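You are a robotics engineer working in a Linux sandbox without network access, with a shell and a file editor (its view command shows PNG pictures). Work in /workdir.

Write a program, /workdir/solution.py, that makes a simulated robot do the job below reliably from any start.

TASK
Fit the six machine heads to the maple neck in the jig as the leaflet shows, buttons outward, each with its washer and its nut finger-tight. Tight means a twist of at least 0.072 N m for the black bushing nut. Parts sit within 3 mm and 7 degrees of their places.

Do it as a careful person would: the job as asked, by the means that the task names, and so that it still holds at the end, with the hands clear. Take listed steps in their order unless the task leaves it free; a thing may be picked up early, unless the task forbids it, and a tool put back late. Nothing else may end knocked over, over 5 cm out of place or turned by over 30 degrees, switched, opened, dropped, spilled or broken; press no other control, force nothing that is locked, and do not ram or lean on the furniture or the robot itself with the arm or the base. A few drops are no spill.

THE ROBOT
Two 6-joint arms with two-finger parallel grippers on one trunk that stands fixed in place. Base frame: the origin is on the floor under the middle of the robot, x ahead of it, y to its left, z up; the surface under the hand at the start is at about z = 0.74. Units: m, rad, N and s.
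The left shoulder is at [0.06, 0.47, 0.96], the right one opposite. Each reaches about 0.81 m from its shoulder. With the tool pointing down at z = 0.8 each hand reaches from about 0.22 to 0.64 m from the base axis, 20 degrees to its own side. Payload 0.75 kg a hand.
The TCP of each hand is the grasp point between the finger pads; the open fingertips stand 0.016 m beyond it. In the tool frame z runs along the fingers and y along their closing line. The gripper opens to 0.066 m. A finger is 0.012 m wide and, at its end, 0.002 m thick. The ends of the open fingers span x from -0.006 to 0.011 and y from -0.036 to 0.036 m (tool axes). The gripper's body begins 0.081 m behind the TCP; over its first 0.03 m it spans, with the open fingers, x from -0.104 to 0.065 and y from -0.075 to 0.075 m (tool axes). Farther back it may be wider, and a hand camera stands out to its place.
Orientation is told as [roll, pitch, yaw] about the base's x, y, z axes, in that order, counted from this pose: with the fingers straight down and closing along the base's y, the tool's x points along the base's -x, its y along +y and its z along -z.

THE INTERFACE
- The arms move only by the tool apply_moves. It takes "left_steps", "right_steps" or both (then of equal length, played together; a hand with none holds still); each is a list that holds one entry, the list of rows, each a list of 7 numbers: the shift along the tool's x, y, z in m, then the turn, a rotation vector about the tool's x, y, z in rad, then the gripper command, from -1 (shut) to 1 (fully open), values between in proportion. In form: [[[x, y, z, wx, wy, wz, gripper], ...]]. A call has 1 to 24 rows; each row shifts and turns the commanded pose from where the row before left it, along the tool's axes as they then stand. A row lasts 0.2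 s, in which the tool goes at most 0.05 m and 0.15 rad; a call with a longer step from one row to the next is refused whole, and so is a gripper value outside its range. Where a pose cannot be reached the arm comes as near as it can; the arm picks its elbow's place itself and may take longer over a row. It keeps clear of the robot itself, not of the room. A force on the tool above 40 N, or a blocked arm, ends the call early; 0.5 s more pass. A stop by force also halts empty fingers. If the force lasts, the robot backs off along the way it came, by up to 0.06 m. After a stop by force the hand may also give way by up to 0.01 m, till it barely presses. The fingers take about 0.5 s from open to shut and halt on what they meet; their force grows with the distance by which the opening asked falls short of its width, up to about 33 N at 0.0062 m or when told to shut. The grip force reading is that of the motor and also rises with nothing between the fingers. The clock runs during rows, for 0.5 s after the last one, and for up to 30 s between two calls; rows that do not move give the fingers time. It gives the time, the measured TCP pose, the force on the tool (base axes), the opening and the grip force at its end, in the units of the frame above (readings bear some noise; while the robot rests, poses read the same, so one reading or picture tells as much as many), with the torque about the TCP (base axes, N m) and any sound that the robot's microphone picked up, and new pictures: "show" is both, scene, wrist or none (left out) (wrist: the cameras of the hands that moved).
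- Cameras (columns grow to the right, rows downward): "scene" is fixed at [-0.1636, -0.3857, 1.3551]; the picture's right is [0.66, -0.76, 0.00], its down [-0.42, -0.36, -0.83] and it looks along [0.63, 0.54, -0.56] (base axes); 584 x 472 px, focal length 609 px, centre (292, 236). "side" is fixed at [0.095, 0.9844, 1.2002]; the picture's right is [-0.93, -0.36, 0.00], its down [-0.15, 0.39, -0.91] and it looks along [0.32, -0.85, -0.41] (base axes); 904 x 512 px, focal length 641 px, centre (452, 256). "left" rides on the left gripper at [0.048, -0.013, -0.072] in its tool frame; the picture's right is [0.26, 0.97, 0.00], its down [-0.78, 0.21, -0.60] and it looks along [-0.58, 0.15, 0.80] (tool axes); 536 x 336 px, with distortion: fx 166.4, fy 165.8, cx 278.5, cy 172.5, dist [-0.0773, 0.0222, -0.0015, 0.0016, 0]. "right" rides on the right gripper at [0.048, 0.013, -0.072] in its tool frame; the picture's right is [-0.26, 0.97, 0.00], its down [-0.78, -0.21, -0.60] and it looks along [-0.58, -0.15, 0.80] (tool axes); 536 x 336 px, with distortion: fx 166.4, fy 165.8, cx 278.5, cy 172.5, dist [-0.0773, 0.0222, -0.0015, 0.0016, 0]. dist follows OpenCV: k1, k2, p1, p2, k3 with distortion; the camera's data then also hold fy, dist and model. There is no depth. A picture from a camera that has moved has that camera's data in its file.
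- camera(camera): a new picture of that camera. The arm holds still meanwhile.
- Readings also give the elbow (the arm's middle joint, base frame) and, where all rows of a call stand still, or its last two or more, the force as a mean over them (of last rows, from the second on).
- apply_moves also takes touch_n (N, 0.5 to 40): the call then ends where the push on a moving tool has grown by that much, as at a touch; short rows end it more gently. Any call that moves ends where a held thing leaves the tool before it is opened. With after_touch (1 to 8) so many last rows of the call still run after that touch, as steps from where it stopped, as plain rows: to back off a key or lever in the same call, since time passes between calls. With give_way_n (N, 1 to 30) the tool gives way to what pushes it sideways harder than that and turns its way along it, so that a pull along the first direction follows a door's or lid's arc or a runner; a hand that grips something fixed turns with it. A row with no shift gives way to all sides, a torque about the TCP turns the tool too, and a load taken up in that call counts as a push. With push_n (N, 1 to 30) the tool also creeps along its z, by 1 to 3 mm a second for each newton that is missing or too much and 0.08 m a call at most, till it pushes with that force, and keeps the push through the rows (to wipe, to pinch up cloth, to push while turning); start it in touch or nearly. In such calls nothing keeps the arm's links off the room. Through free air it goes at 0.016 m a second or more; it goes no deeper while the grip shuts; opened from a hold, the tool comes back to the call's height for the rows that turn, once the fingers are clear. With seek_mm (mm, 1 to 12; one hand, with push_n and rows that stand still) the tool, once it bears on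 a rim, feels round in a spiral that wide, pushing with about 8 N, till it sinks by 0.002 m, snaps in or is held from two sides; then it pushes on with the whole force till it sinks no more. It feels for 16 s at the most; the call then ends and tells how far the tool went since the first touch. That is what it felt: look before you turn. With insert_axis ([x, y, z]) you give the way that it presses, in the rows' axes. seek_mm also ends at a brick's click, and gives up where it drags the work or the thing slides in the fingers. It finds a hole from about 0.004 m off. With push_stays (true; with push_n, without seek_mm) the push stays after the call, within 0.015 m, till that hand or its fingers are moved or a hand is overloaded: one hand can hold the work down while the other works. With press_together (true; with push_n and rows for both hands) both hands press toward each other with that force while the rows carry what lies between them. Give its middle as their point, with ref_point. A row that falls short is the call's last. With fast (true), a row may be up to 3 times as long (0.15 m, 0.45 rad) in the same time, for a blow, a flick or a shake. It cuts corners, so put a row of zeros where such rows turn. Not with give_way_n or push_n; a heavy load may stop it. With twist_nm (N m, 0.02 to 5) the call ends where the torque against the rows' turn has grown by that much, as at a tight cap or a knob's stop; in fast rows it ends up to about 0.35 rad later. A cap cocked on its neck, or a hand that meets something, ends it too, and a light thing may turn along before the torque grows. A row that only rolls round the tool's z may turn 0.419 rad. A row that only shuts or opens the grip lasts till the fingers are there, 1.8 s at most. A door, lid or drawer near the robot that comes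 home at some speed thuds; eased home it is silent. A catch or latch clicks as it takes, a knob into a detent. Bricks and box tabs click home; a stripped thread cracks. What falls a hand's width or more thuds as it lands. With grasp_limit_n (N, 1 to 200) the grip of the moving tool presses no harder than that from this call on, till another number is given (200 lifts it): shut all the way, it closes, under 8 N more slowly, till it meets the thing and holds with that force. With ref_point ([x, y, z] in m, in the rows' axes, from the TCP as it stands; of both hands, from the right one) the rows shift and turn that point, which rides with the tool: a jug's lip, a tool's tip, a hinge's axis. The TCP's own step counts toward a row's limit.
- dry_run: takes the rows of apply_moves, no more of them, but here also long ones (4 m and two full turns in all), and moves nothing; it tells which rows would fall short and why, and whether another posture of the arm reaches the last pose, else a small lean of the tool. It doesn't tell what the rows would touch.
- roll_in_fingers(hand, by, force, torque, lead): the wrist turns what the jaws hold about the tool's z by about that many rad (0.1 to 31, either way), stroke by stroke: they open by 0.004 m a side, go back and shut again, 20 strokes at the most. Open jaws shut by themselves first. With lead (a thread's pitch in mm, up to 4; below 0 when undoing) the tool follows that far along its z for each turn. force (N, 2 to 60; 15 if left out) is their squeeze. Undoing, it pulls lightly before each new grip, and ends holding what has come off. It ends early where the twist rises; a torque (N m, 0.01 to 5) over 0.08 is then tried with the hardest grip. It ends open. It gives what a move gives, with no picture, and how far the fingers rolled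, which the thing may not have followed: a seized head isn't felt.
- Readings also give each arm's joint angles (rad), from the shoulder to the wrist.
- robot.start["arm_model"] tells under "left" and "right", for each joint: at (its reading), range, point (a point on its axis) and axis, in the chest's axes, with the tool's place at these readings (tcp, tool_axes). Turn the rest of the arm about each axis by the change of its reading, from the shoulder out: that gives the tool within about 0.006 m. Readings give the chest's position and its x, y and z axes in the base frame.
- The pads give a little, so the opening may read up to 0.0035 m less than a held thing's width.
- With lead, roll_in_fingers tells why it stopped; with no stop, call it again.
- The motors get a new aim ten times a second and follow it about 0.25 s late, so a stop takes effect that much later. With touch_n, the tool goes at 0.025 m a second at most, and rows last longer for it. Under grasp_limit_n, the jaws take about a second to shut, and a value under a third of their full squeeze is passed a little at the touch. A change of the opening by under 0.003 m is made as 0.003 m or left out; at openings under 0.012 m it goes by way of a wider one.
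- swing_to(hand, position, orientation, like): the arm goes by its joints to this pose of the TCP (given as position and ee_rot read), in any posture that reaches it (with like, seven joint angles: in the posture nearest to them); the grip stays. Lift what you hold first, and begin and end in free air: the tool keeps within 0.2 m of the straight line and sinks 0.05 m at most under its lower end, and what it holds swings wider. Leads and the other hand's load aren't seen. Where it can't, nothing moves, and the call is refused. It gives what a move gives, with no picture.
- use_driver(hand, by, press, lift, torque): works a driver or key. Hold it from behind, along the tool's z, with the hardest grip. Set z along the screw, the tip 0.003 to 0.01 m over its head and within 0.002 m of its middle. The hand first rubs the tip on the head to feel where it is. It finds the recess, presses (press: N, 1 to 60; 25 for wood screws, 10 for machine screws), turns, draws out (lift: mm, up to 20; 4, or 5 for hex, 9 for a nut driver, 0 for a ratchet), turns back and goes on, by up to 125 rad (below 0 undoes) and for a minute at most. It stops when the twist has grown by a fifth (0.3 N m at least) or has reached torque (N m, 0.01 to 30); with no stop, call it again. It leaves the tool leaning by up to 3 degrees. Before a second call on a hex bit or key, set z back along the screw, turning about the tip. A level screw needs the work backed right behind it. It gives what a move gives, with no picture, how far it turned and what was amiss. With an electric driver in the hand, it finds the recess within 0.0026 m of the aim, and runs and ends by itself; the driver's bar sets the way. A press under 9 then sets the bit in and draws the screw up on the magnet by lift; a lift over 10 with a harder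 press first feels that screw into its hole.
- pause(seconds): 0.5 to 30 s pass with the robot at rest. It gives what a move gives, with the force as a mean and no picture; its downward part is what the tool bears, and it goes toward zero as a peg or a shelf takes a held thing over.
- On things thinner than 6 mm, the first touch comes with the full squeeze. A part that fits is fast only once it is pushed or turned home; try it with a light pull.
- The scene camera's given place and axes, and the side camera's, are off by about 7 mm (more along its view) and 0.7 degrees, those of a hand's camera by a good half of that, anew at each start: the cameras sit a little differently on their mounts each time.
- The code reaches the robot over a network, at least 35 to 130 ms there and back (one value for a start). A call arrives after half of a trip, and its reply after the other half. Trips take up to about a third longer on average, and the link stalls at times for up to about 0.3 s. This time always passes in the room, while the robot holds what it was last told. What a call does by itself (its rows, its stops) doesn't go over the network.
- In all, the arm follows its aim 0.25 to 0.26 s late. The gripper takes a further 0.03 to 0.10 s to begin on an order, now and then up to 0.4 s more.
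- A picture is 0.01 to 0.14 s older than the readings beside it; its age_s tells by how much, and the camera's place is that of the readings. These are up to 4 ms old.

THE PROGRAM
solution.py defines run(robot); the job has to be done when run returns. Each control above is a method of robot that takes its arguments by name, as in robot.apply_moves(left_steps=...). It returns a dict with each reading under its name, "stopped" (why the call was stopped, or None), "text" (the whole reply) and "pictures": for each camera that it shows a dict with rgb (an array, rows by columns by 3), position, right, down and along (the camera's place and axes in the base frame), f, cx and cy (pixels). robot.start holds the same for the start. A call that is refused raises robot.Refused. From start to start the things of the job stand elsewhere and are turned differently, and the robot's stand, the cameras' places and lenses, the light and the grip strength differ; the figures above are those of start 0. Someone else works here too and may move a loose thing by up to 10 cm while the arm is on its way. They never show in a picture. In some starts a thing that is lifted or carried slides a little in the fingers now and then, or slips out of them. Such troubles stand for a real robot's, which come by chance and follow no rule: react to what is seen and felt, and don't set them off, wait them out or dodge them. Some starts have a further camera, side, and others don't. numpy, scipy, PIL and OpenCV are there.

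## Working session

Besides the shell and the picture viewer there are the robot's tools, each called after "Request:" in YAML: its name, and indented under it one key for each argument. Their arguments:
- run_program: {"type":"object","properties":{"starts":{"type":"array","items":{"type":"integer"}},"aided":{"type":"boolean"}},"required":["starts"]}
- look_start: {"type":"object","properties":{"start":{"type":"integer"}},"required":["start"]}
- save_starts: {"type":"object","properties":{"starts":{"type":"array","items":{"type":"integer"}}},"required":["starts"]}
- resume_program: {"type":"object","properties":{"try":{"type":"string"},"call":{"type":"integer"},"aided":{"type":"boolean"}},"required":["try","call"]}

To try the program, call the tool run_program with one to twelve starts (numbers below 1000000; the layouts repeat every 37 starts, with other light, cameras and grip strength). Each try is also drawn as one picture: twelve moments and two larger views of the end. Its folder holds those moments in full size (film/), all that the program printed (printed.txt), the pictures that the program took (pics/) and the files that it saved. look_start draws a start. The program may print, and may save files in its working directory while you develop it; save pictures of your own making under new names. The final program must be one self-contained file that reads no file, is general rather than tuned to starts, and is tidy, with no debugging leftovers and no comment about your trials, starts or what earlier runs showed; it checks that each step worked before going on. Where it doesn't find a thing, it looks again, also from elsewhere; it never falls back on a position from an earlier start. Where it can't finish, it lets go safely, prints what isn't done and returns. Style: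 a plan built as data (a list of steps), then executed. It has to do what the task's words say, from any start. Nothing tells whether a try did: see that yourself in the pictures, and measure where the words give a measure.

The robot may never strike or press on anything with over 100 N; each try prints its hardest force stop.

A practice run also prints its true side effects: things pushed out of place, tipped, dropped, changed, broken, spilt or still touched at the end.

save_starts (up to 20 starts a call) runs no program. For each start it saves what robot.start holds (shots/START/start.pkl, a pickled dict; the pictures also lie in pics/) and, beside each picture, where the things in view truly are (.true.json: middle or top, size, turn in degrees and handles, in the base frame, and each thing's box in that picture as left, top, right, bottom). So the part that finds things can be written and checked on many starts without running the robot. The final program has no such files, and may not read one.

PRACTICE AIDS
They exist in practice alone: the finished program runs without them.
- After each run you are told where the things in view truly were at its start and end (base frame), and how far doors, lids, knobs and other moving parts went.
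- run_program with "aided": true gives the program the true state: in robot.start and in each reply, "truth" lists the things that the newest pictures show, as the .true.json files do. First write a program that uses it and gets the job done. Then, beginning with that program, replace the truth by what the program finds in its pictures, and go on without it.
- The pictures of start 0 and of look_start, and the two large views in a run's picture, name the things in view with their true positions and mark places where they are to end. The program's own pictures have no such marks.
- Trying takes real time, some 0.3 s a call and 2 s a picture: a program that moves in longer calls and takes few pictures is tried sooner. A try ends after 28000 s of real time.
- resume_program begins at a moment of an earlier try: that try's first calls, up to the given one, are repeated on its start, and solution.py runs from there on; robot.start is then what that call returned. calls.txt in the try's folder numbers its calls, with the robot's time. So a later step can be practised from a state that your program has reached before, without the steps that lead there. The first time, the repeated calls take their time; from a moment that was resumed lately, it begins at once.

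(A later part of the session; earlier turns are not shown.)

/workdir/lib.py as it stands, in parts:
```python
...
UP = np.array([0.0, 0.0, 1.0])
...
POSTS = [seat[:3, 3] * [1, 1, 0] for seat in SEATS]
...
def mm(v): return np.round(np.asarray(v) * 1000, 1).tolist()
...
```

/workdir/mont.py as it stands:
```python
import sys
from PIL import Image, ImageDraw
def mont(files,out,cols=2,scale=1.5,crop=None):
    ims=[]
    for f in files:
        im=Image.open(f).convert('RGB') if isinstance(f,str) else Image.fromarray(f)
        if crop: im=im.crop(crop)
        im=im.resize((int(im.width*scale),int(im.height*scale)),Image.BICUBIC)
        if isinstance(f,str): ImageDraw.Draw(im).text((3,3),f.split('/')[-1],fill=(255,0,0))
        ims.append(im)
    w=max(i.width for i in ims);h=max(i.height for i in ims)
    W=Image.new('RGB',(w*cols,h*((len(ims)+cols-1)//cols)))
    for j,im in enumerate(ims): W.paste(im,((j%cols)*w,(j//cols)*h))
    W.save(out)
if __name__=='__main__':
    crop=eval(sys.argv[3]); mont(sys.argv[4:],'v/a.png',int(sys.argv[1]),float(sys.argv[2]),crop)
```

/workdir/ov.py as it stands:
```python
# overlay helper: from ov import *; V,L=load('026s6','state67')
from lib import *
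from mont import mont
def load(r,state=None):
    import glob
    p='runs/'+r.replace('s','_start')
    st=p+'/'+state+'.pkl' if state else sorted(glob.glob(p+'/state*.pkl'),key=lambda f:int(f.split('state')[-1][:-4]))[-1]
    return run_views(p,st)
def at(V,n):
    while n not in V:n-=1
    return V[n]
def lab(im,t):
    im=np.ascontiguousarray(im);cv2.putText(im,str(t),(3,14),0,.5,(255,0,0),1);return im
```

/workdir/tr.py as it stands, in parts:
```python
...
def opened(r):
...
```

```bash
cd /workdir; cat calls.py tr.py pr.sh pv.py t41.py t42.py; cat devtools.py; ./pr.sh 027s11 835 910 200
```

```text
# calls.py 027s23 from to [word]: pose of the moved hand per call
from ov import *
import glob
r=sys.argv[1];a,b=int(sys.argv[2]),int(sys.argv[3]);p='runs/'+r.replace('s','_start');L=read_log(p);R=FakeRobot(L[0][2])
job=load_state(R,sorted(glob.glob(p+'/state*.pkl'),key=lambda f:int(f.split('state')[-1][:-4]))[-1])
for n in range(a,min(b+1,len(L))):
    name,kw,rep=L[n];arm=job.arms['right_steps' in kw];arm.read(rep);P=arm.pose;rows=kw[arm.side+'_steps'][0]
    t=tru(arm,sys.argv[4],P[:3,3],rep) if len(sys.argv)>4 and rep.get('pictures') else ''
    print(n,round(rep['t']),arm.side[0],len(rows),mm(P[:3,3]),'hd',round(hand_heading(P)/DEG),'tilt',round(np.arccos(-P[2,2])/DEG),'roll',round(np.arcsin(P[2,1])/DEG,1),'w',mm(arm.width),round((rows[-1][6]+1)*33),np.round(arm.efforts(),1),'P'*bool(rep.get('pictures')),(rep['stopped'] or '')[:90],rep.get('sound') or '',t)
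from ov import *
import glob,re
def opened(r):
    p='runs/'+r.replace('s','_start');L=read_log(p);R=FakeRobot(L[0][2])
    job=load_state(R,sorted(glob.glob(p+'/state*.pkl'),key=lambda f:int(f.split('state')[-1][:-4]))[-1])
    o=inverse(job.arms[0].base)[:3,3];o=np.array([round((o[0]-.012)/.05)*.05+.012,round((o[1]-.005)/.05)*.05+.005,.74])
    lines=[(int(m.group(1)),m.group(2)) for l in open(p+'/printed.txt') for m in [re.match(r'\[(\d+)\] (.*)',l.replace('np.float64',''))] if m]
    def arm(n):
        a=job.arms['right_steps' in L[n][1]];a.read(L[n][2]);return a
    def true(n,word,near):
        T=[(np.array(t['centre'])-o,t['yaw'],t['tilt']) for t in things(L[n][2]) if word in t['name']]
        return min(T,key=lambda t:np.linalg.norm(t[0]-near)) if T else (np.full(3,np.nan),0,0)
    return L,job,lines,arm,true
def nums(s):return [float(x) for x in re.findall(r'-?\d+\.?\d*',s)]
#!/bin/bash
# pr.sh 027s7 from to [width]
r=$(echo $1 | sed 's/s/_start/'); sed 's/np.float64//g' runs/$r/printed.txt | awk -v a=$2 -v b=$3 '{if (match($0,/^\[[0-9]+\]/)) n=substr($0,2,RLENGTH-2)+0; if (n>=a && n<=b) print}' | grep -v '^ *\.$' | cut -c1-${4:-170}
import sys,pickle,numpy as np,cv2
from mont import mont
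def read_log(path):
    out=[]
    with open(path+'/log.pkl','rb') as f:
        while True:
            try: out.append(pickle.load(f))
            except EOFError: return out
# usage: pv.py cols scale run:n,n,n run:n
cols,scale=int(sys.argv[1]),float(sys.argv[2]);ims=[]
for a in sys.argv[3:]:
    r,ns=a.split(':');L=read_log('runs/'+r.replace('s','_start'))
    for n in ns.split(','):
        n=int(n)
        while not L[n][2].get('pictures'):n-=1
        for k,p in L[n][2]['pictures'].items():
            im=np.ascontiguousarray(p['rgb']).astype(np.uint8).copy();cv2.putText(im,f'{r}:{n} {k}',(3,14),0,.45,(255,0,0),1);ims.append(im)
mont(ims,'v/a.png',cols,scale)
from ov import *
ims=[]
for a in sys.argv[1:]:
    r,ns=a.split(':');V,L=load(r)
    for n in map(int,ns.split(',')):
        v=at(V,n);im=draw(v,[],centre=apply(v.tips,[0,0,0.002]),half=45,scale=4)
        c=v.project(apply(v.tips,[0,0,0.002])).round().astype(int)
        for side in (-1,1):
            for p in v.project(apply(v.tips,finger_corners(v.width,side)[:4])):cv2.circle(im,tuple(np.round((p-c+45+.5)*4-.5).astype(int).tolist()),1,(0,255,0),-1)
        ims.append(lab(im,f'{r}:{n}'))
mont(ims,'v/a.png',4,1)
from tr import *
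for s in (4,11,12,17,20,22,25,27,31):
    L,job,lines,arm,true=opened(f'027s{s}')
    ws=[true(len(L)-8,'washer',p+.039*UP)[0]-p for p in POSTS];print('s',s,'seated',mm(np.median(ws,0)))
    for i,(n,l) in enumerate(lines):
        if l.startswith('carry'):kind=l.split()[1];cl=l
        if l.startswith('  gripped') and kind==sys.argv[1]:
            a=arm(n-1);P=a.pose;h=hand_heading(P);tilt=np.arccos(-P[2,2]);H=rot_z(h).T
            def corner(P):return apply(P,[TIP_HALF,0,0])
            c=corner(P);t0=true(n-1,kind,c)[0];est=apply(arm(n).pose,np.array(nums(l)[1:4])*MM)
            row=f"{n} {a.side[0]} t{tilt/DEG:2.0f} w{nums(l)[0]:4.1f} cz{c[2]*1e3:4.1f} est-c{mm(H@(est-c))} true-c{mm(H@(t0-c))}"
            nxt=[(m,x) for m,x in lines[i+1:i+8] if x.startswith('  in hand') or x.startswith('carry')]
            if nxt and nxt[0][1].startswith('  in'):
                m,x=nxt[0];D=[]
                for k in range(m,m+2):
                    P=arm(k).pose;D.append(rot_z(hand_heading(P)).T@(true(k,kind,corner(P))[0]-corner(P)))
                P=arm(m).pose;e=rot_z(hand_heading(P)).T@(np.array(nums(x)[8:11])*MM-corner(P))
                row+=f" | {mm(P[:2,3])} est{mm(e)} true{mm(np.mean(D,0))} q{nums(x)[6]}"
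            print(row)
from scipy.optimize import least_squares
import pickle, time, os, sys, traceback
np.set_printoptions(precision=1, suppress=True, linewidth=200)
class FakeRobot:
    def __init__(self, start): self.start = start
def mm(v): return np.round(np.asarray(v) * 1000, 1).tolist()
def dump_view(v): return dict(rgb=v.rgb.astype(np.uint8), focal=v.focal, centre=v.centre, dist=v.dist, side=v.arm.side, q=v.q, width=v.width, pose=v.pose, tips=v.tips)
def load_view(d, arms=None):
    v = View.__new__(View); v.__dict__.update(d); v.arm = arms[d['side']] if arms else None; return v
class Recorder:
    """wraps the robot, logs every call and reply"""
    def __init__(self, robot):
        self._r, self.start, self.Refused, self.n, self.last = robot, robot.start, robot.Refused, 0, robot.start
        self._f = open('log.pkl', 'wb'); pickle.dump(('start', {}, dict(robot.start)), self._f)
    def __getattr__(self, name):
        def call(**kw):
            r = getattr(self._r, name)(**kw); self.n += 1; self.last = r
            pickle.dump((name, kw, dict(r)), self._f); self._f.flush(); return r
        return call
def read_log(path):
    out = []
    with open(path + '/log.pkl', 'rb') as f:
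        while True:
            try: out.append(pickle.load(f))
            except EOFError: return out
class Replay:
    class Refused(Exception): pass
    def __init__(self, path):
        self.log = read_log(path); self.last = self.start = self.log[0][2]; self.n = 0
    def __getattr__(self, name):
        def call(**kw):
            self.n += 1
            if self.n >= len(self.log): raise SystemExit('end of log')
            assert self.log[self.n][0] == name, (self.n, name)
            self.last = self.log[self.n][2]; return self.last
        return call
def things(reply):
    T = reply['truth']; return T['things'] if isinstance(T, dict) else T
def dev_cell(robot, cal='/workdir/v/cal0.pkl'):
    c = Cell(robot)
    for a, (e, b) in zip(c.arms, pickle.load(open(cal, 'rb'))): a.errors, a.base = e, b
    return c
def true_of(c, T, word, near):
    t = min((t for t in T if word in t['name']), key=lambda t: np.hypot(*(np.array(t['centre'][:2]) - near)))
    return apply(c.arms[0].base, np.array(t['centre']) + [.0007, .0015, .0008]), t['yaw'] * DEG
ROBOT=[None]
def log(*a): print(f"[{getattr(ROBOT[0],'n',0)}]",*a)
def record(robot):
    if not isinstance(robot,Replay): robot=Recorder(robot)
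    ROBOT[0]=robot; return robot
def save_state(job,name,quiet=False):
    d=dict(cal=[(a.errors,a.base,a.lead,a.opening) for a in job.arms],loose=[(p.kind.name,p.pose,p.floor) for p in job.loose],fitted={k:p.pose for k,p in job.fitted.items()},neck=job.neck and job.neck.pose,parked=[a.side for a in job.parked],model=job.robot.start['arm_model'],n=ROBOT[0].n)
    pickle.dump(d,open(name+".pkl","wb"));quiet or log("saved",name)
def load_state(robot,path):
    d=pickle.load(open(path,'rb'));robot.start.setdefault('arm_model',d['model']);job=Job(robot);K={k.name:k for k in(HEAD,WASHER,NUT)}
    for a,c in zip(job.arms,d['cal']):a.errors,a.base,a.lead,a.opening=c
    job.loose=[Part(K[k],p,0,*f) for k,p,*f in d["loose"]];job.fitted={k:Part(K[k[0]],p) for k,p in d['fitted'].items()};job.neck=None if d['neck'] is None else Part(NECK,d['neck']);job.parked={a for a in job.arms if a.side in d['parked']}
    return job
def run_views(path,state):
    L=read_log(path);d=pickle.load(open(state,'rb'));R=FakeRobot(L[0][2]);R.start.setdefault('arm_model',d['model']);arms={};V={}
    for s,c in zip(('left','right'),d['cal']):
        a=Arm(R,s);a.errors,a.base=c[:2];arms[s]=a
    for n,(name,kw,r) in enumerate(L):
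        if n and r.get('pictures') and 'left_position' in r:
            for s in r['pictures']:
                if s in arms: arms[s].read(r);V[n]=View(r['pictures'][s],arms[s])
    return V,L
def draw(view,parts,centre=None,half=40,scale=5,hidden_by=(),trace=None):
    c=view.project(parts[0].place if centre is None else centre).round().astype(int)
    pad=cv2.copyMakeBorder(view.rgb.astype(np.uint8),half*3,half*3,half*3,half*3,cv2.BORDER_CONSTANT);x0,y0=np.clip(c,-half,[536+half,336+half])+half*2
    im=cv2.resize(pad[y0:y0+2*half,x0:x0+2*half],None,fx=scale,fy=scale,interpolation=cv2.INTER_CUBIC)
    for part,col in zip(parts,[(255,0,0),(0,255,0),(0,0,255),(255,0,255),(0,255,255),(255,255,0)]*3):
        for _,_,px,_ in (trace or outlines)(view,part.kind.pieces,part.pose,hidden_by):
            for p in px: cv2.circle(im,tuple(np.round((p-c+half+.5)*scale-.5).astype(int).tolist()),1,col,-1)
    return im
def tru(arm,word,near,r=None,off=(.0007,.0045,.0003)):
    r=r or arm.reply
    try:T=[t for t in things(r) if word in t['name']]
    except Exception: return None
    if not T:return None
    t=min(T,key=lambda t:np.linalg.norm(apply(arm.base,np.array(t['centre'])+off)-near))
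    return mm(apply(arm.base,np.array(t['centre'])+off)),t['yaw'],t['tilt']

def dump_views(views):
    try:
        n=getattr(ROBOT[0],'n',0)
        if isinstance(ROBOT[0],Recorder): pickle.dump([dump_view(v) for v in views],open(f'views{n}.pkl','wb'))
    except Exception as e: print('dump',e)
[836]   in hand [0.2, 0.0, 0.3] [ 0. -0. -0.] 1.0 13.3 [-23.0, -44.0, 70.8] ([-21.3, -37.0, 73.0], 120.0, 0)
[839]   over [-0.4, 0.4, 55.5] [-0.1 -1.5 -0.8]
[843]   centred [-0.1, -0.1, 52.6] [-0.1  3.2 -0. ] 13.3
[845]   down [0.1, 0.1, 49.0] [ 0.1 -5.9 -1.4] 13.3
[846]   turned 90 [0.0, 0.0, 46.0] [ 0.3  1.1 -1.1] 13.3
[847]   pulled [-0.7, -0.5, 49.3] [0.6 4.4 2.3] 13.3
[855]   down [0.0, 0.4, 46.7] [0.4 0.6 0.1] 13.3
[856]   turned 90 [0.2, -0.2, 46.4] [0.3 5.  0.9] 13.3
[857]   pulled [-0.1, -0.3, 50.7] [-0.   6.8  2.8] 13.3
[865]   down [0.5, 0.5, 46.6] [ 0.3 -0.9  1.2] 13.3
[866]   turned 90 [0.7, 0.2, 46.2] [-0.1  3.8  1.6] 13.3
[867]   pulled [1.1, 0.2, 50.7] [-0.1  6.   1.4] 13.3
[871]   down [1.1, 1.5, 47.1] [ 0.7 -0.4  1.4] 13.3
[872]   turned 90 [1.3, 0.2, 46.2] [-0.6  4.   0.1] 13.3
[873]   pulled [1.5, 0.1, 50.9] [-0.3  3.8  2.2] 13.3
start nut 4: the thread does not take the nut
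[879] == recover 1761
[881]   in hand [2.6, -0.0, -0.4] [-0.  0. -1.] 0.54 13.3 [-102.2, 25.1, 39.7] ([-101.1, 32.2, 42.0], 83.0, 4)
[884]   touch [-2.4, 5.6, 39.8] [ 0.9 -0.8 -0.3]
[885]   touch [-2.4, 5.6, 39.6] [ 0.9 -2.8 -0.3]
[887] == start nut 4 1780
[887] carry nut 0.6 right 0 52 38 [-102.4, 20.6, 0.0] [-22.0, -42.0, 40.0]
[889]   hover [7.3, 3.6, -0.0] 0.5 0.29 ([-104.1, 26.2, 41.0], 77.0, 10)
[894] looked round [-102.4, 20.6, 0.0] [0, 0, 1] []
start nut 4: the nut is not where it was
[894] == recover 1800
[894] == start nut 4 1800
[894] carry nut 3.7 left 0 352 -45 [-103.0, 262.2, -0.5] [-130.0, 45.0, 0.0]
[896]   hover [-1.1, 0.1, -0.0] 0.95 1.0 ([-33.0, 92.0, 49.0], 76.0, 3)
[904]   touch [0.7, -0.6, -0.4] [ 0.  -3.5 -0.3]
[904]   near [1.3, 0.1, -0.5] 1.0
[905]   gripped 13.6 [-0.2, -1.4, 0.0]
[907]   in hand [-0.4, -0.0, 0.0] [ 0. -0. -0.] 1.0 13.3 [-130.6, 42.8, 20.6] ([-101.1, 24.2, 41.0], 78.0, 10)
[910]   touch [-3.8, -2.9, 0.9] [ 0.9 -3.4 -1.2]
```

```bash
cd /workdir; python3 calls.py 027s11 839 890 nut | cut -c1-170; python3 pv.py 2 1 027s11:836,881,889,892
```

```text
839 1684 r 4 [-22.4, -40.6, 56.0] hd 90 tilt 0 roll -0.1 w 13.3 0 [-0.1 -1.5 -0.8]    
840 1684 r 1 [-20.5, -40.0, 55.4] hd 90 tilt 1 roll -0.6 w 13.3 0 [ 0.3 -1.1 -0.9]    
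841 1685 r 1 [-22.9, -41.6, 51.5] hd 90 tilt 0 roll -0.2 w 13.3 0 [-0.2 -0.6  0.3]    
842 1686 r 1 [-21.5, -40.0, 52.7] hd 90 tilt 1 roll -0.6 w 13.3 0 [ 0.2  2.6 -0.6]    
843 1687 r 1 [-22.1, -41.1, 53.1] hd 90 tilt 1 roll -0.6 w 13.3 0 [-0.1  3.2 -0. ]    
844 1688 r 1 [-22.0, -41.2, 53.3] hd 90 tilt 1 roll -0.6 w 13.3 0 [-0.1  3.1  0.2]    
845 1689 r 5 [-21.9, -41.0, 49.5] hd 90 tilt 0 roll -0.3 w 13.3 0 [ 0.1 -5.9 -1.4]    
846 1694 r 21 [-21.0, -42.0, 46.5] hd 0 tilt 0 roll 0.1 w 13.3 0 [ 0.3  1.1 -1.1]    
847 1695 r 3 [-21.7, -42.5, 49.8] hd 0 tilt 0 roll -0.1 w 13.3 0 [0.6 4.4 2.3]    
848 1700 r 21 [-22.9, -41.9, 47.5] hd 90 tilt 0 roll 0.3 w 13.3 0 [-0.1  4.5  1.9]    
849 1701 r 1 [-22.8, -41.8, 47.2] hd 90 tilt 0 roll 0.2 w 13.3 0 [-0.6  4.  -0.1]    
850 1702 r 1 [-23.0, -41.9, 47.9] hd 90 tilt 0 roll 0.3 w 13.3 0 [-0.1  5.5  2.5]    
851 1702 r 1 [-22.9, -41.6, 48.2] hd 90 tilt 0 roll 0.2 w 13.3 0 [-0.4  6.6  1.9]    
852 1703 r 1 [-22.9, -41.6, 48.6] hd 90 tilt 0 roll 0.2 w 13.3 0 [0.2 6.  2. ]    
853 1704 r 1 [-21.9, -41.2, 53.5] hd 90 tilt 0 roll -0.0 w 13.3 0 [-0.3  5.4  0.6]    
854 1706 r 5 [-22.5, -41.5, 48.0] hd 90 tilt 0 roll 0.1 w 13.3 0 [ 0.4 -0.3  0.7]    
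855 1709 r 16 [-22.0, -40.6, 47.2] hd 90 tilt 0 roll -0.0 w 13.3 0 [0.4 0.6 0.1]    
856 1714 r 21 [-20.8, -42.2, 46.9] hd 0 tilt 0 roll -0.1 w 13.3 0 [0.3 5.  0.9]    
857 1715 r 3 [-21.2, -42.4, 51.2] hd 0 tilt 0 roll -0.1 w 13.3 0 [-0.   6.8  2.8]    
858 1720 r 21 [-21.8, -41.7, 53.2] hd 90 tilt 0 roll 0.1 w 13.3 0 [0.  5.2 0.6]    
859 1721 r 1 [-21.3, -40.8, 52.7] hd 90 tilt 0 roll 0.0 w 13.3 0 [-0.4  0.6  1.7]    
860 1722 r 1 [-23.2, -40.5, 52.5] hd 90 tilt 1 roll 0.5 w 13.3 0 [0.1 2.7 2.4]    
861 1722 r 1 [-22.6, -40.6, 51.6] hd 90 tilt 0 roll 0.4 w 13.3 0 [-0.1  2.3  1.4]    
862 1723 r 1 [-22.5, -40.5, 51.7] hd 90 tilt 0 roll 0.4 w 13.3 0 [-0.1  2.2  1.4]    
863 1724 r 1 [-22.5, -40.5, 51.8] hd 90 tilt 0 roll 0.4 w 13.3 0 [-0.3  2.3  1.5]    
864 1726 r 4 [-21.8, -40.5, 46.8] hd 90 tilt 0 roll -0.2 w 13.3 0 [ 0.1 -0.3 -1.7]    
865 1729 r 16 [-21.5, -40.6, 47.1] hd 90 tilt 0 roll -0.3 w 13.3 0 [ 0.3 -0.9  1.2]    
866 1734 r 21 [-20.3, -41.8, 46.7] hd 0 tilt 0 roll 0.2 w 13.3 0 [-0.1  3.8  1.6]    
867 1735 r 3 [-19.9, -41.8, 51.2] hd 0 tilt 0 roll 0.0 w 13.3 0 [-0.1  6.   1.4]    
868 1740 r 21 [-21.6, -40.8, 50.7] hd 90 tilt 0 roll -0.1 w 13.3 0 [-0.3  4.9  1.2]    
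869 1741 r 1 [-21.9, -40.9, 50.6] hd 90 tilt 0 roll -0.1 w 13.3 0 [-0.6  3.9 -0. ]    
870 1742 r 4 [-21.4, -40.1, 49.6] hd 90 tilt 0 roll -0.1 w 13.3 0 [ 0.1 -2.2  0.4]    
871 1746 r 16 [-20.8, -39.5, 47.6] hd 90 tilt 0 roll -0.3 w 13.3 0 [ 0.7 -0.4  1.4]    
872 1751 r 21 [-19.7, -41.9, 46.7] hd 0 tilt 1 roll 0.3 w 13.3 0 [-0.6  4.   0.1]    
873 1752 r 3 [-19.5, -41.9, 51.4] hd -1 tilt 0 roll 0.2 w 13.3 0 [-0.3  3.8  2.2]    
874 1757 r 21 [-21.1, -40.2, 50.8] hd 89 tilt 0 roll 0.1 w 13.3 0 [0.1 5.1 1. ]    
875 1758 r 1 [-21.5, -40.3, 52.8] hd 90 tilt 0 roll 0.0 w 13.3 0 [-0.   5.2  0.4]    
876 1758 r 1 [-22.1, -40.5, 53.7] hd 90 tilt 0 roll 0.2 w 13.3 0 [0.6 0.9 0.8]    
877 1759 r 1 [-21.6, -40.6, 53.9] hd 90 tilt 0 roll 0.2 w 13.3 0 [ 0.2 -0.2  1.5]    
878 1760 r 1 [-21.2, -40.5, 53.4] hd 90 tilt 0 roll 0.0 w 13.3 0 [0.2 0.7 0.2]    
879 1761 r 1 [-22.6, -40.9, 50.4] hd 90 tilt 1 roll 0.3 w 13.3 0 [-0.7 -0.5  0.9]    
880 1762 r 3 [-24.6, -41.8, 72.1] hd 90 tilt 1 roll 0.6 w 13.3 0 [-0.2  6.7  2.8]    
881 1766 r 14 [-100.1, 27.9, 39.9] hd 53 tilt 2 roll 0.1 w 13.3 0 [  1.  -10.1  -5.3] P   ([-101.1, 32.2, 42.0], 83.0, 4)
882 1768 r 8 [-99.7, 29.8, 40.1] hd 53 tilt 3 roll -0.0 w 13.3 0 [ 0.2 -2.  -1.4]  stopped in row 8 (right hand): the force on the tool passed its limit at 45 N (the read
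883 1773 r 22 [-97.6, 32.4, 39.7] hd 53 tilt 4 roll -0.0 w 13.3 0 [  1.2 -19.2  -7.7]    
884 1776 r 10 [-101.8, 21.4, 40.3] hd 53 tilt 1 roll 0.1 w 13.3 0 [ 0.9 -0.8 -0.3]    
885 1778 r 6 [-101.8, 21.4, 40.1] hd 53 tilt 1 roll 0.1 w 13.3 0 [ 0.9 -2.8 -0.3]    
886 1779 r 1 [-101.7, 21.4, 39.7] hd 53 tilt 1 roll 0.1 w 25.2 25 [ 0.7 -3.2 -0.6]    
887 1780 r 3 [-100.3, 21.7, 77.2] hd 53 tilt 1 roll -0.0 w 25.2 25 [0.1 3.3 1.4]    
888 1781 r 3 [-98.8, 22.9, 118.1] hd 53 tilt 2 roll -0.1 w 25.2 25 [-0.4  3.6  1.6]    
889 1784 r 10 [-100.0, 24.3, 39.7] hd 52 tilt 1 roll 0.0 w 25.2 25 [ 0.  -5.3 -2.6] P   ([-104.1, 26.2, 41.0], 77.0, 10)
890 1785 r 4 [-99.8, 24.0, 99.1] hd 52 tilt 1 roll -0.0 w 65.5 66 [0.3 2.7 1.1]    
```

View /workdir/v/a.png

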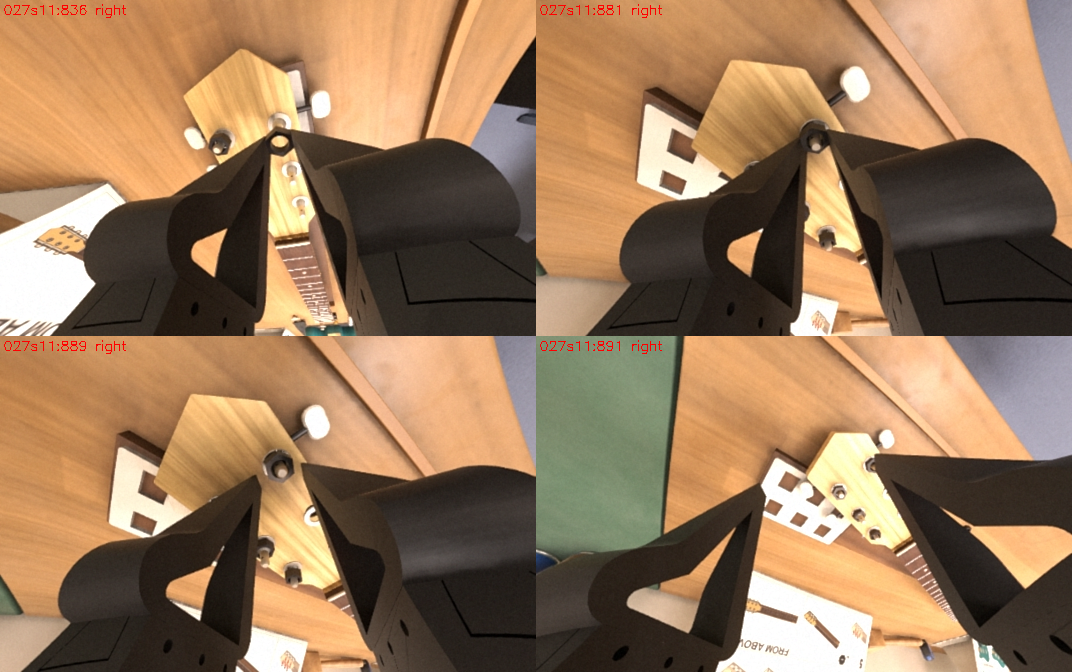

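```bash
cd /workdir
grep -a '==' runs/027_start4/printed.txt | tr '\n' ';' | cut -c1-1500; echo; grep -a cpu runs/027_start*/printed.txt; for s in 4 12 20 31; do grep -a 'strokes' runs/027_start$s/printed.txt | sed 's/np.float64//g'| tr '\n' ';'; echo; done; ./pr.sh 027s4 760 860 150 | head -50
```

```text
[0] == find the jig 0;[2] == calibrate the arms on the jig 5;[28] == find the parts 99;[40] == make room round the jig 147;[40] == seat machine head 1 147;[70] == seat machine head 2 235;[100] == seat machine head 3 304;[129] == seat machine head 4 364;[173] == seat machine head 5 465;[220] == seat machine head 6 563;[272] == lay the heel on its rest 673;[294] == lower the neck over the posts 731;[330] == align the neck 783;[338] == fit washer 1 809;[357] == fit washer 2 846;[390] == fit washer 3 897;[421] == fit washer 4 948;[456] == fit washer 5 993;[483] == fit washer 6 1042;[515] == start nut 1 1094;[543] == start nut 2 1137;[572] == tighten nut 2 1183;[726] == start nut 3 1480;[758] == start nut 4 1526;[792] == start nut 5 1574;[822] == start nut 6 1622;[865] == tighten nut 6 1704;[1017] == stand clear 1999;

runs/027_start11/printed.txt:[1135] cpu 283
runs/027_start12/printed.txt:[1077] cpu 95
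runs/027_start17/printed.txt:[892] cpu 748
runs/027_start20/printed.txt:[1083] cpu 166
runs/027_start22/printed.txt:[794] cpu 537
runs/027_start23/printed.txt:[450] cpu 105
runs/027_start25/printed.txt:[997] cpu 815
runs/027_start27/printed.txt:[944] cpu 847
runs/027_start3/printed.txt:[587] cpu 860
runs/027_start31/printed.txt:[1248] cpu 67
runs/027_start4/printed.txt:[1022] cpu 65
runs/027_start7/printed.txt:[135] cpu 143
[572] strokes 1.3 right 120.0 12 105;[865] strokes 1.2 right 120.0 6 105;
[708] strokes 1.3 right 120.0 12 98;[950] strokes 1.3 right 120.0 12 105;
[677] strokes 1.3 left 120.0 12 15;[947] strokes 0.8 left 180.0 0 38;[1058] strokes 0.8 left 180.0 0 38;[1069] strokes 0.8 left 180.0 0 38;
[658] strokes 3.0 right 60.0 30 75;[1047] strokes 1.6 left 120.0 18 15;[1176] strokes 1.6 left 120.0 18 15;
[760]   hover [-0.7, 0.3, -0.0] 0.96 1.0 ([-200.4, 264.1, 3.7], -164.0, 0)
[767]   touch [0.6, 1.3, 0.0] [ 0.3 -3.2 -1.6]
[767]   near [0.0, 0.2, -0.1] 0.93
[768]   gripped 13.3 [4.5, 0.3, 0.2]
[772]   in hand [-0.2, 0.0, 0.1] [ 0.  0. -0.] 1.0 13.3 [-22.1, -42.3, 77.1] ([26.6, 8.0, 44.7], -168.0, 0)
[780]   over [0.1, 0.7, 54.0] [ 0.  -1.9 -0.3]
[786]   centred [-0.5, -0.3, 50.9] [0.2 2.8 0.5] 13.3
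[788]   down [1.0, 0.7, 46.1] [-0.6 -5.1 -2.2] 13.3
[789]   turned 90 [0.3, -0.6, 45.9] [-0.6 -1.3  1.2] 13.3
[790]   pulled [-0.3, -0.4, 47.1] [-0.7  5.   1.8] 13.3
[792] == start nut 5 1574
[792] carry nut 3.9 right 30 45 82 [-204.1, 256.8, -0.5] [-22.0, 0.0, 40.0]
[795]   hover [-0.3, 0.7, -0.0] 0.98 1.0 ([-200.4, 264.1, 3.7], -164.0, 0)
[802]   touch [-0.1, 1.2, 0.2] [ 0.1 -2.7 -0.3]
[802]   near [-0.4, -0.3, 0.1] 0.93
[803]   gripped 13.3 [7.0, -1.0, -1.2]
[808]   in hand [-1.1, 0.0, 0.2] [ 0. -0. -0.] 0.95 13.3 [-23.5, 2.3, 76.7] ([-19.4, 11.8, 80.7], -83.0, 0)
[812]   over [-1.1, -0.5, 53.5] [ 0.2 -1.1 -0.7]
[816]   centred [0.3, -0.3, 54.1] [ 0.   1.8 -0.3] 13.3
[818]   down [0.8, -0.5, 46.5] [-0.7 -3.6 -0.8] 13.3
[819]   turned 60 [0.4, -0.3, 47.1] [-0.5  1.5 -1.3] 13.3
[820]   pulled [-1.7, -1.9, 47.5] [0.4 4.2 1.5] 13.3
[822] == start nut 6 1622
[822] carry nut 6.9 left 12 352 -52 [59.4, 219.4, -0.6] [-130.0, 105.0, 0.0]
[826]   hover [-0.4, 0.4, -0.0] 0.94 1.0 ([26.4, 51.0, 50.7], 89.0, 0)
[834]   touch [0.2, 0.2, 0.1] [-0.2 -3.9 -0.6]
[834]   near [0.1, 0.3, 0.1] 0.5
[835]   gripped 13.3 [3.3, 0.3, 0.6]
[837]   in hand [-1.0, -0.0, -0.0] [-0.  0. -0.] 1.0 13.3 [-130.7, 103.1, 20.7] ([-17.4, 7.8, 50.7], -142.0, 0)
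[840]   touch [0.9, -2.8, 0.2] [ 0.5 -6.8 -2.8]
[842] carry nut 0.7 right 6 60 30 [-129.1, 102.2, 0.0] [-22.0, 42.0, 40.0]
[846]   hover [-0.5, 0.7, -0.0] 0.96 1.0 ([-17.4, 7.8, 50.7], -142.0, 0)
[851]   touch [-0.7, -0.6, -0.7] [ 0.3 -6.2 -0.7]
[851]   near [0.3, -0.0, -0.7] 0.95
[852]   gripped 13.3 [2.7, -2.1, 0.2]
[856]   in hand [-1.8, 0.0, -0.0] [0. 0. 0.] 1.0 13.3 [-20.4, 43.0, 71.8] ([-17.4, 7.8, 50.7], -142.0, 0)
[858]   over [-1.8, -0.7, 50.2] [-0.6 -1.7  0.2]
[859]   centred [-0.1, -0.1, 52.7] [-0.3  3.1 -0.2] 13.3
```

```bash
cd /workdir; ./pr.sh 027s4 572 726 150 | awk 'NR<6 || NR>15'; echo; ./pr.sh 027s20 947 1083 170 | awk 'NR<4 || NR>10'; echo; ./pr.sh 027s31 1047 1248 170 | awk 'NR<5 || NR>16'
```

```text
[572] == tighten nut 2 1183
[572] strokes 1.3 right 120.0 12 105
[581]   0.25 52 120 [1.4, -1.4, 0.2] [0.8, -0.6, -0.8] [0.2, -1.0, -1.4] [13.3] [13.3] 0.07 
[589]   0.44 0 120 [-1.4, 0.8, -0.5] [1.4, 1.2, 2.5] [-0.4, -1.3, -0.8] [13.3] [13.3] 0.05 
[595]   0.77 0 120 [-2.2, -0.2, -2.4] [0.2, 0.2, 0.1] [-0.3, -1.0, -0.2] [13.3] [13.3] 0.03 
[661]   4.44 0 120 [-1.2, 0.8, 3.8] [-1.1, -0.5, -1.3] [-0.6, -0.4, 2.4] [13.3] [13.3] 0.06 
[668]   4.77 0 120 [-0.4, 2.2, 6.7] [-0.6, -0.6, -0.7] [-1.8, -0.4, 1.6] [13.3] [13.3] 0.04 
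[673]   5.11 0 120 [0.4, 0.6, 5.8] [0.6, 0.8, 1.3] [-1.3, -1.1, 1.9] [13.3] [13.3] 0.03 
[681]   5.44 0 120 [-0.8, 0.5, 4.8] [-1.2, -0.8, 0.0] [-1.0, -0.9, -0.1] [13.3] [13.3, 13.3] 0.03 
[703]   5.77 0 120 [-1.0, 0.7, 3.0] [0.4, 1.3, 0.6] [0.7, -0.7, 1.9] [12.9] [13.3, 13.3, 13.3, 13.3] 0.21 
[713]   6.11 0 22 [2.0, 1.5, 7.0] [0.8, 0.7, 1.7] [0.3, 0.9, 1.4] [13.7] [13.7, 14.1, 14.4] 0.2 
[723]   6.17 22 75 [-0.3, -0.2, 0.2] [-0.3, -0.2, 0.2] [-0.4, -0.3, 0.1] [14.8] [14.1, 13.7, 13.3, 14.1] 0.21 
[726]   on post nut [-0.3, -0.4, 39.3] 42 0.71 ([26.6, 8.0, 44.7], -170.0, 0)
[726]   on post nut [-0.1, -0.4, 44.0] 9 0.31 ([26.6, 8.0, 44.7], -170.0, 0)
[726] == start nut 3 1480
[726] carry nut 1.5 right 18 82 7 [-107.8, 62.5, -0.0] [22.0, 42.0, 40.0]

[947] == tighten nut 6 2097
[947] strokes 0.8 left 180.0 0 38
[955]   0.25 15 180 [0.5, 0.4, -1.7] [0.1, -0.7, -0.3] [-0.2, -0.1, -0.2] [13.3] [13.3] 0.07 
[1014]   4.21 0 180 [1.2, -1.6, -1.6] [-0.4, 0.6, -1.1] [0.7, -0.0, -0.2] [13.3] [13.3] 0.12 
[1021]   4.71 0 180 [2.4, -2.1, -0.3] [0.3, -1.3, 1.5] [0.9, -0.2, 0.1] [13.3] [13.3] -0.01 
[1031]   5.21 0 180 [2.6, -1.8, -0.9] [0.3, -0.7, 0.2] [1.0, 0.3, -0.1] [13.3] [13.3] 0.1 
[1055]   5.71 0 165 [1.2, -0.8, -0.4] [1.2, -0.8, -0.4] [-0.5, -0.9, -0.1] [13.3] [13.3, 13.4, 13.7, 14.0] 0.3 
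[1058]   on post nut [0.0, 0.5, 40.0] 9 0.94 ([-22.3, 46.1, 43.4], 155.0, 0)
[1058]   on post nut [0.2, 1.3, 42.4] 3 1.0 ([-22.3, 46.1, 43.4], 155.0, 0)
tighten nut 6: the nut is not tight on its washer
[1058] == recover 2336
[1058] == start nut 6 2336
[1058] == tighten nut 6 2336
[1058] strokes 0.8 left 180.0 0 38
[1066]   3.77 35 180 [-0.2, 0.4, -1.8] [0.5, 0.2, -0.4] [-1.0, -0.5, 0.3] [13.3] [14.8] 0.24 
[1069]   on post nut [0.0, 0.3, 39.9] 1 0.88 ([-22.3, 46.1, 43.4], 150.0, 0)
[1069]   on post nut [0.4, 1.1, 42.4] 3 0.88 ([-22.3, 46.1, 43.4], 150.0, 0)
tighten nut 6: the nut is not tight on its washer
[1069] == recover 2358
[1069] == start nut 6 2358
[1069] == tighten nut 6 2358
[1069] strokes 0.8 left 180.0 0 38
[1076]   3.76 35 180 [0.1, 0.5, -0.3] [0.1, 0.5, -0.3] [-1.8, -1.5, -0.2] [13.3] [14.8] 0.21 
[1079]   on post nut [0.2, 0.3, 40.0] -1 0.88 ([-22.3, 46.1, 43.4], 148.0, 0)
[1079]   on post nut [0.6, 1.0, 42.6] 0 0.79 ([-22.3, 46.1, 43.4], 148.0, 0)
[1079] == stand clear 2379
All six machine heads are fitted.
[1083] cpu 166

[1047] == tighten nut 6 1920
[1047] strokes 1.6 left 120.0 18 15
[1053]   0.25 45 120 [0.4, 0.8, -0.0] [0.4, 0.8, -0.0] [-0.6, -1.4, -0.1] [15.1] [15.1] 0.05 
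[1057]   0.46 0 120 [0.5, 0.2, 0.1] [0.5, 0.2, 0.1] [-0.3, -0.0, 0.1] [15.3] [15.3] 0.04 
[1131]   4.79 0 120 [1.7, -1.3, 0.1] [1.1, -0.5, 0.1] [-1.8, -1.9, 1.2] [15.1] [15.1] 0.05 
[1139]   5.13 0 120 [-0.7, -2.5, -0.0] [-1.3, -1.9, -0.1] [0.2, 1.0, 0.4] [15.1] [15.1] 0.14 
[1145]   5.46 0 120 [-0.1, -1.0, -0.0] [-0.1, -1.0, -0.0] [0.7, 1.1, 0.8] [15.1] [13.3, 13.3, 13.3] 0.11 
[1165]   5.79 0 120 [1.4, 0.6, 0.2] [1.2, 0.8, 0.3] [-0.7, -0.9, -0.3] [15.1] [15.1, 15.1, 15.1, 15.1] 0.1 
[1173]   6.13 0 37 [-0.4, -0.7, 0.0] [-0.4, -0.7, 0.0] [0.6, -0.0, 1.3] [15.1] [13.3, 13.3, 13.8, 14.5] 0.25 
[1176]   on post nut [0.3, 0.2, 41.8] 50 0.68 ([-28.7, 54.8, 49.3], -156.0, 1)
[1176]   on post nut [-0.5, 0.3, 43.4] -9 0.74 ([-28.7, 54.8, 49.3], -156.0, 1)
tighten nut 6: the nut is not tight on its washer
[1176] == recover 2188
[1176] == start nut 6 2188
[1176] == tighten nut 6 2188
[1176] strokes 1.6 left 120.0 18 15
[1186]   2.75 24 120 [2.7, 1.4, -0.2] [2.0, 1.3, 0.2] [3.7, -5.8, 9.2] [13.3] [0.0] 0.0 stopped in row 9 (left hand): the held thing left the tool; the commanded pose is 
[1191]   3.02 0 120 [-0.4, -0.5, -0.4] [-0.4, -0.5, -0.4] [-6.6, -11.6, 3.9] [15.8] [0.0] -0.05 stopped in row 22 (left hand): the held thing left the tool; the commanded
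[1195]   3.35 0 120 [-0.3, -0.1, -0.3] [-0.3, -0.1, -0.3] [-6.4, -10.7, 3.9] [16.0] [0.0] 0.02 stopped in row 22 (left hand): the held thing left the tool; the commanded 
[1203]   3.68 0 120 [2.6, 1.8, 0.5] [1.5, 1.0, -0.1] [7.2, -2.5, 4.1] [16.2] [0.0] 0.04 stopped in row 10 (left hand): the held thing left the tool; the commanded pose is
[1212]   4.02 0 120 [3.2, 2.3, -0.3] [2.4, 2.4, -0.2] [5.2, -5.7, 7.5] [15.1] [0.0] -0.03 stopped in row 13 (left hand): the held thing left the tool; the commanded pose 
[1217]   4.35 0 120 [-0.0, -1.0, 0.5] [-0.0, -1.0, 0.5] [2.3, -5.9, 6.5] [15.5] [0.0] -0.04 stopped in row 13 (left hand): the held thing left the tool; the commanded pos
[1222]   4.68 0 120 [-0.2, -0.4, 0.2] [-0.2, -0.4, 0.2] [3.9, -6.0, 6.3] [15.5] [0.0] -0.02 stopped in row 13 (left hand): the held thing left the tool; the commanded pos
[1230]   5.02 0 120 [2.0, 1.0, -0.7] [-1.5, -0.2, -0.7] [-6.4, -11.0, 3.5] [15.3] [0.0] -0.01 stopped in row 22 (left hand): the held thing left the tool; the commanded p
[1234]   5.35 0 120 [-0.5, 0.2, -0.7] [-0.5, 0.2, -0.7] [-1.6, -0.8, -2.1] [15.3] [15.0] 0.1 
[1240]   5.68 0 37 [-1.7, -1.1, -2.9] [-0.9, -0.5, -0.6] [1.9, -0.4, -0.7] [14.6] [13.4, 14.3] 0.25 
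[1243]   on post nut [-0.4, 0.7, 38.9] -4 0.54 ([-29.7, 54.8, 45.3], -155.0, 0)
[1243]   on post nut [0.2, 0.4, 44.3] 49 0.49 ([-29.7, 54.8, 45.3], -155.0, 0)
[1243] == stand clear 2330
All six machine heads are fitted.
[1248] cpu 67
```

```bash
cd /workdir; ./pr.sh 027s31 985 1047 150 | grep -v hover; python3 calls.py 027s31 1047 1062 nut | cut -c1-150;  python3 calls.py 027s31 1177 1191 nut | cut -c1-130; cat > t43.py <<'E'
from tr import *
L,job,lines,arm,true=opened(sys.argv[1]);p=POSTS[int(sys.argv[2])];last=None
for n in range(int(sys.argv[3]),min(len(L),int(sys.argv[4]))):
    t=true(n,'nut',p+.045*UP);s=(mm(t[0]),t[1],t[2])
    if s!=last:print(n,s,end='; ')
    last=s
E
python3 t43.py 027s31 5 1030 1248 | cut -c1-2500
```

```text
[985]   in hand [0.6, 0.0, 0.2] [0. 0. 0.] 1.0 13.3 [-100.7, 2.2, 19.4] ([-30.3, -31.2, 55.3], 93.0, 0)
[988]   touch [0.3, 1.4, 0.4] [ 0.1 -6.  -1.5]
[990] == start nut 5 1833
[990] carry nut 1.8 right 18 52 22 [-99.7, 1.4, 0.0] [-22.0, 0.0, 40.0]
[997]   touch [-0.3, 0.4, 0.1] [ 0.  -5.3 -2.2]
[997]   near [-0.2, 0.1, 0.1] 0.98
[998]   gripped 13.4 [2.9, 3.9, 0.8]
[1002]   in hand [-0.2, -0.0, -0.0] [-0.  0. -1.] 1.0 13.4 [-22.1, -0.5, 76.3] ([-30.3, -31.2, 55.3], 93.0, 0)
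[1006]   over [3.2, 3.6, 61.0] [-0.1 -3.1 -2.8]
[1012]   centred [-1.4, -1.0, 51.3] [0.3 0.2 0.8] 13.4
[1014]   down [0.5, 1.7, 47.2] [ 0.2 -1.  -1.9] 13.4
[1015]   turned 60 [1.6, 2.3, 46.9] [-0.4 -5.1 -1.6] 13.4
[1016]   pulled [1.0, 1.3, 47.3] [-0.  -3.1 -1.5] 13.4
[1018] == start nut 6 1870
[1018] carry nut 1.2 left 12 22 -22 [-115.1, 305.1, -1.2] [-22.0, 42.0, 40.0]
[1028]   touch [-1.6, 0.2, 0.2] [ 0.6 -6.7 -0.3]
[1028]   near [-0.0, -0.1, 0.2] 0.93
[1029]   gripped 13.4 [1.9, 0.8, 0.9]
[1033]   in hand [-0.9, 0.0, -0.0] [ 0.  1. -1.] 0.89 13.4 [-20.1, 44.2, 75.7] ([-26.8, 55.8, 81.3], -150.0, 0)
[1039]   over [-0.6, 1.4, 51.7] [-0.3 -1.8 -1.1]
[1041]   centred [0.2, -0.0, 52.6] [-0.1  2.9  0.7] 13.4
[1043]   down [-0.7, 0.0, 46.3] [ 0.2 -3.3 -0.5] 13.4
[1044]   turned 90 [-1.1, -0.2, 46.0] [ 0.  -1.8  0.5] 13.4
[1045]   pulled [-1.6, 0.2, 47.3] [ 0.2 -0.2  0.8] 13.4
[1047] == tighten nut 6 1920
[1047] strokes 1.6 left 120.0 18 15
1047 1920 l 1 [-23.9, 41.4, 47.9] hd -91 tilt 12 roll 0.0 w 25.5 25 [0.2 0.  0.2]    
1048 1921 l 3 [-22.8, 42.0, 69.3] hd -91 tilt 12 roll 0.5 w 22.4 23 [0.6 2.7 0.6]    
1049 1926 l 20 [-21.4, 42.6, 68.5] hd 15 tilt 18 roll 0.2 w 22.4 23 [-0.2 -0.7  1. ]    
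1050 1928 l 7 [-21.2, 42.3, 45.3] hd 15 tilt 18 roll -0.2 w 22.4 23 [ 0.2 -1.3 -0.9]    
1051 1930 l 8 [-19.8, 41.8, 44.0] hd -30 tilt 18 roll 0.2 w 22.4 23 [ 0.6  2.5 -0.9]    
1052 1931 l 1 [-20.0, 41.5, 44.3] hd -30 tilt 18 roll 0.1 w 15.1 0 [ 0.1  0.9 -1. ]    
1053 1934 l 14 [-23.1, 38.6, 44.0] hd -105 tilt 18 roll 0.1 w 15.1 0 [ 0.5 -2.2  0.2]    
1054 1936 l 1 [-23.5, 38.6, 44.0] hd -105 tilt 18 roll -0.0 w 23.1 23 [-0.   0.2  0.4]    
1055 1941 l 22 [-19.5, 42.7, 44.1] hd 15 tilt 18 roll -0.0 w 23.3 23 [-0.1 -2.4  0.1]    
1056 1942 l 1 [-19.1, 42.7, 44.2] hd 15 tilt 18 roll 0.1 w 15.3 0 [-0.1 -1.8  0.2]    
1057 1947 l 22 [-22.8, 39.9, 44.2] hd -105 tilt 18 roll 0.2 w 15.3 0 [-0.2 -1.8  0.4]    
1058 1948 l 1 [-22.7, 40.4, 44.2] hd -105 tilt 18 roll 0.1 w 23.3 23 [ 0.2 -1.5  0.6]    
1059 1953 l 22 [-18.8, 43.6, 44.0] hd 15 tilt 18 roll 0.0 w 23.3 23 [-0.  -2.1  0.3]    
1060 1954 l 1 [-18.7, 43.6, 44.3] hd 15 tilt 18 roll 0.1 w 23.3 23 [-0.  -0.7  0.6]    
1061 1955 l 1 [-19.8, 42.0, 44.2] hd 15 tilt 18 roll -0.2 w 23.3 23 [ 0.1 -1.  -0.5]    
1062 1956 l 1 [-19.4, 41.6, 45.5] hd 15 tilt 18 roll -0.3 w 13.3 0 [ 0.  -1.9 -1. ]    
1177 2190 l 2 [-23.2, 50.0, 62.1] hd -23 tilt 16 roll 0.6 w 22.4 23 [-0.   3.3  1.4]    
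1178 2192 l 9 [-18.9, 46.8, 62.8] hd 15 tilt 17 roll 0.7 w 22.4 23 [ 0.1 -1.   0.7]    
1179 2194 l 5 [-17.4, 44.3, 44.1] hd 15 tilt 18 roll 0.2 w 22.3 23 [ 0.3 -3.6 -2.3]    
1180 2195 l 5 [-17.2, 43.0, 43.8] hd -9 tilt 18 roll -0.2 w 22.4 23 [ 0.5  2.3 -0.9]    
1181 2196 l 1 [-17.3, 43.3, 43.9] hd -9 tilt 18 roll -0.1 w 22.6 23 [-0.2  1.7 -0.2]    
1182 2197 l 1 [-17.3, 43.4, 44.1] hd -9 tilt 18 roll -0.0 w 22.4 23 [-0.1  2.2 -0.1]    
1183 2197 l 1 [-17.8, 42.9, 44.2] hd -9 tilt 18 roll 0.0 w 22.4 23 [-0.8  1.4 -0.4]    
1184 2198 l 1 [-17.9, 43.0, 44.2] hd -9 tilt 18 roll 0.1 w 22.4 23 [ 0.1  1.3 -0.5]    
1185 2199 l 1 [-18.3, 42.3, 45.0] hd -9 tilt 18 roll 0.0 w 13.3 0 [-0.6  0.4 -0.7]    
1186 2202 l 18 [-18.8, 34.2, 53.3] hd -52 tilt 19 roll 0.4 w 0.0 0 [ 0.1 -0.4  0.1]  stopped in row 9 (left hand): the held thing 
1187 2203 l 1 [-18.2, 34.4, 53.4] hd -51 tilt 19 roll 0.5 w 23.0 23 [-0.1 -0.1 -0.6]    
1188 2208 l 24 [-19.2, 42.0, 43.8] hd -17 tilt 18 roll -0.0 w 23.0 23 [-0.3 -2.6  0.3]    
1189 2210 l 6 [-20.4, 42.1, 43.6] hd 15 tilt 18 roll 0.1 w 23.0 23 [ 0.  -2.8 -0.1]    
1190 2211 l 1 [-20.1, 42.6, 43.8] hd 15 tilt 18 roll 0.2 w 15.8 0 [ 0.  -4.  -1.5]    
1191 2216 l 22 [-29.1, 28.4, 48.0] hd -106 tilt 19 roll 0.8 w 0.0 0 [-0.7 -0.5  0. ]  stopped in row 22 (left hand): the held thin
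1030 ([22.0, 41.0, 50.0], 137.0, 0); 1033 ([-19.0, 43.0, 80.0], -150.0, 0); 1034 ([-20.0, 42.0, 69.0], -150.0, 1); 1035 ([-20.0, 42.0, 68.0], -150.0, 1); 1036 ([-21.0, 42.0, 68.0], -150.0, 1); 1037 ([-22.0, 40.0, 67.0], -150.0, 0); 1038 ([-22.0, 41.0, 67.0], -150.0, 0); 1039 ([-21.0, 42.0, 56.0], -150.0, 1); 1040 ([-21.0, 41.0, 56.0], -150.0, 1); 1041 ([-21.0, 41.0, 57.0], -150.0, 1); 1042 ([-20.0, 41.0, 57.0], -150.0, 1); 1043 ([-21.0, 41.0, 50.0], -151.0, 0); 1044 ([-22.0, 41.0, 50.0], 120.0, 1); 1045 ([-23.0, 41.0, 51.0], 120.0, 1); 1046 ([-22.0, 42.0, 51.0], 120.0, 1); 1047 ([-22.0, 42.0, 50.0], 120.0, 0); 1053 ([-21.0, 42.0, 50.0], 57.0, 1); 1054 ([-22.0, 42.0, 50.0], 58.0, 0); 1056 ([-20.0, 41.0, 50.0], 57.0, 3); 1057 ([-21.0, 42.0, 50.0], -62.0, 1); 1058 ([-22.0, 42.0, 49.0], -61.0, 0); 1062 ([-21.0, 40.0, 50.0], -76.0, 3); 1063 ([-22.0, 40.0, 50.0], 165.0, 3); 1064 ([-22.0, 42.0, 49.0], 165.0, 0); 1065 ([-21.0, 42.0, 49.0], 165.0, 0); 1066 ([-21.0, 41.0, 49.0], 165.0, 0); 1067 ([-21.0, 41.0, 49.0], 57.0, 3); 1068 ([-22.0, 42.0, 49.0], 57.0, 0); 1069 ([-22.0, 42.0, 49.0], 58.0, 0); 1072 ([-21.0, 40.0, 49.0], 43.0, 3); 1073 ([-22.0, 40.0, 49.0], -75.0, 4); 1074 ([-21.0, 42.0, 48.0], -75.0, 0); 1080 ([-21.0, 41.0, 48.0], -75.0, 1); 1081 ([-21.0, 40.0, 49.0], 176.0, 4); 1082 ([-22.0, 42.0, 48.0], 176.0, 0); 1083 ([-21.0, 42.0, 48.0], 178.0, 0); 1086 ([-22.0, 41.0, 48.0], 176.0, 2); 1087 ([-22.0, 40.0, 48.0], 57.0, 3); 1088 ([-22.0, 42.0, 48.0], 59.0, 0); 1089 ([-21.0, 42.0, 48.0], 61.0, 0); 1092 ([-21.0, 42.0, 48.0], 61.0, 1); 1094 ([-21.0, 40.0, 48.0], 45.0, 2); 1095 ([-22.0, 40.0, 48.0], -74.0, 3); 1096 ([-22.0, 40.0, 48.0], -74.0, 2); 1097 ([-21.0, 41.0, 48.0], -74.0, 0); 1098 ([-20.0, 40.0, 48.0], -74.0, 3); 1099 ([-22.0, 40.0, 48.0], 166.0, 4); 1100 ([-21.0, 41.0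, 48.0], 166.0, 2); 1101 ([-21.0, 42.0, 48.0], 166.0, 0); 1102 ([-20.0, 40.0, 49.0], 164.0, 4); 1103 ([-22.0, 40.0, 49.0], 46.0, 4); 1104 ([-22.0, 42.0, 48.0], 47.0, 0); 1105 ([-21.0, 42.0, 48.0], 46.0, 0); 1106 ([-21.0, 41.0, 48.0], 45.0, 2); 1107 ([-21.0, 40.0, 48.0], -63.0, 3); 1108 ([-22.0, 42.0, 48.0], -60.0, 0); 1109 ([-21.0, 42.0, 48.0], -60.0, 1); 1114 ([-21.0, 42.0, 48.0], -64.0, 2); 1115 ([-21.0, 40.0, 48.0], 178.0, 4); 1116 ([-22.0, 42.0, 48.0], -176.0, 0); 1117 ([-21.0, 42.0, 48.0], -177.0, 0); 1119 ([-20.0, 40.0, 48.0], -180.0, 4); 1120 ([-22.0, 40.0, 48.0], 45.0, 4); 1121 ([-22.0, 42.0, 48.0], 50.0, 0); 1122 ([-21.0, 42.0, 48.0], 50.0, 0); 1125 ([-21.0, 41.0, 48.0], 49.0, 0);
```

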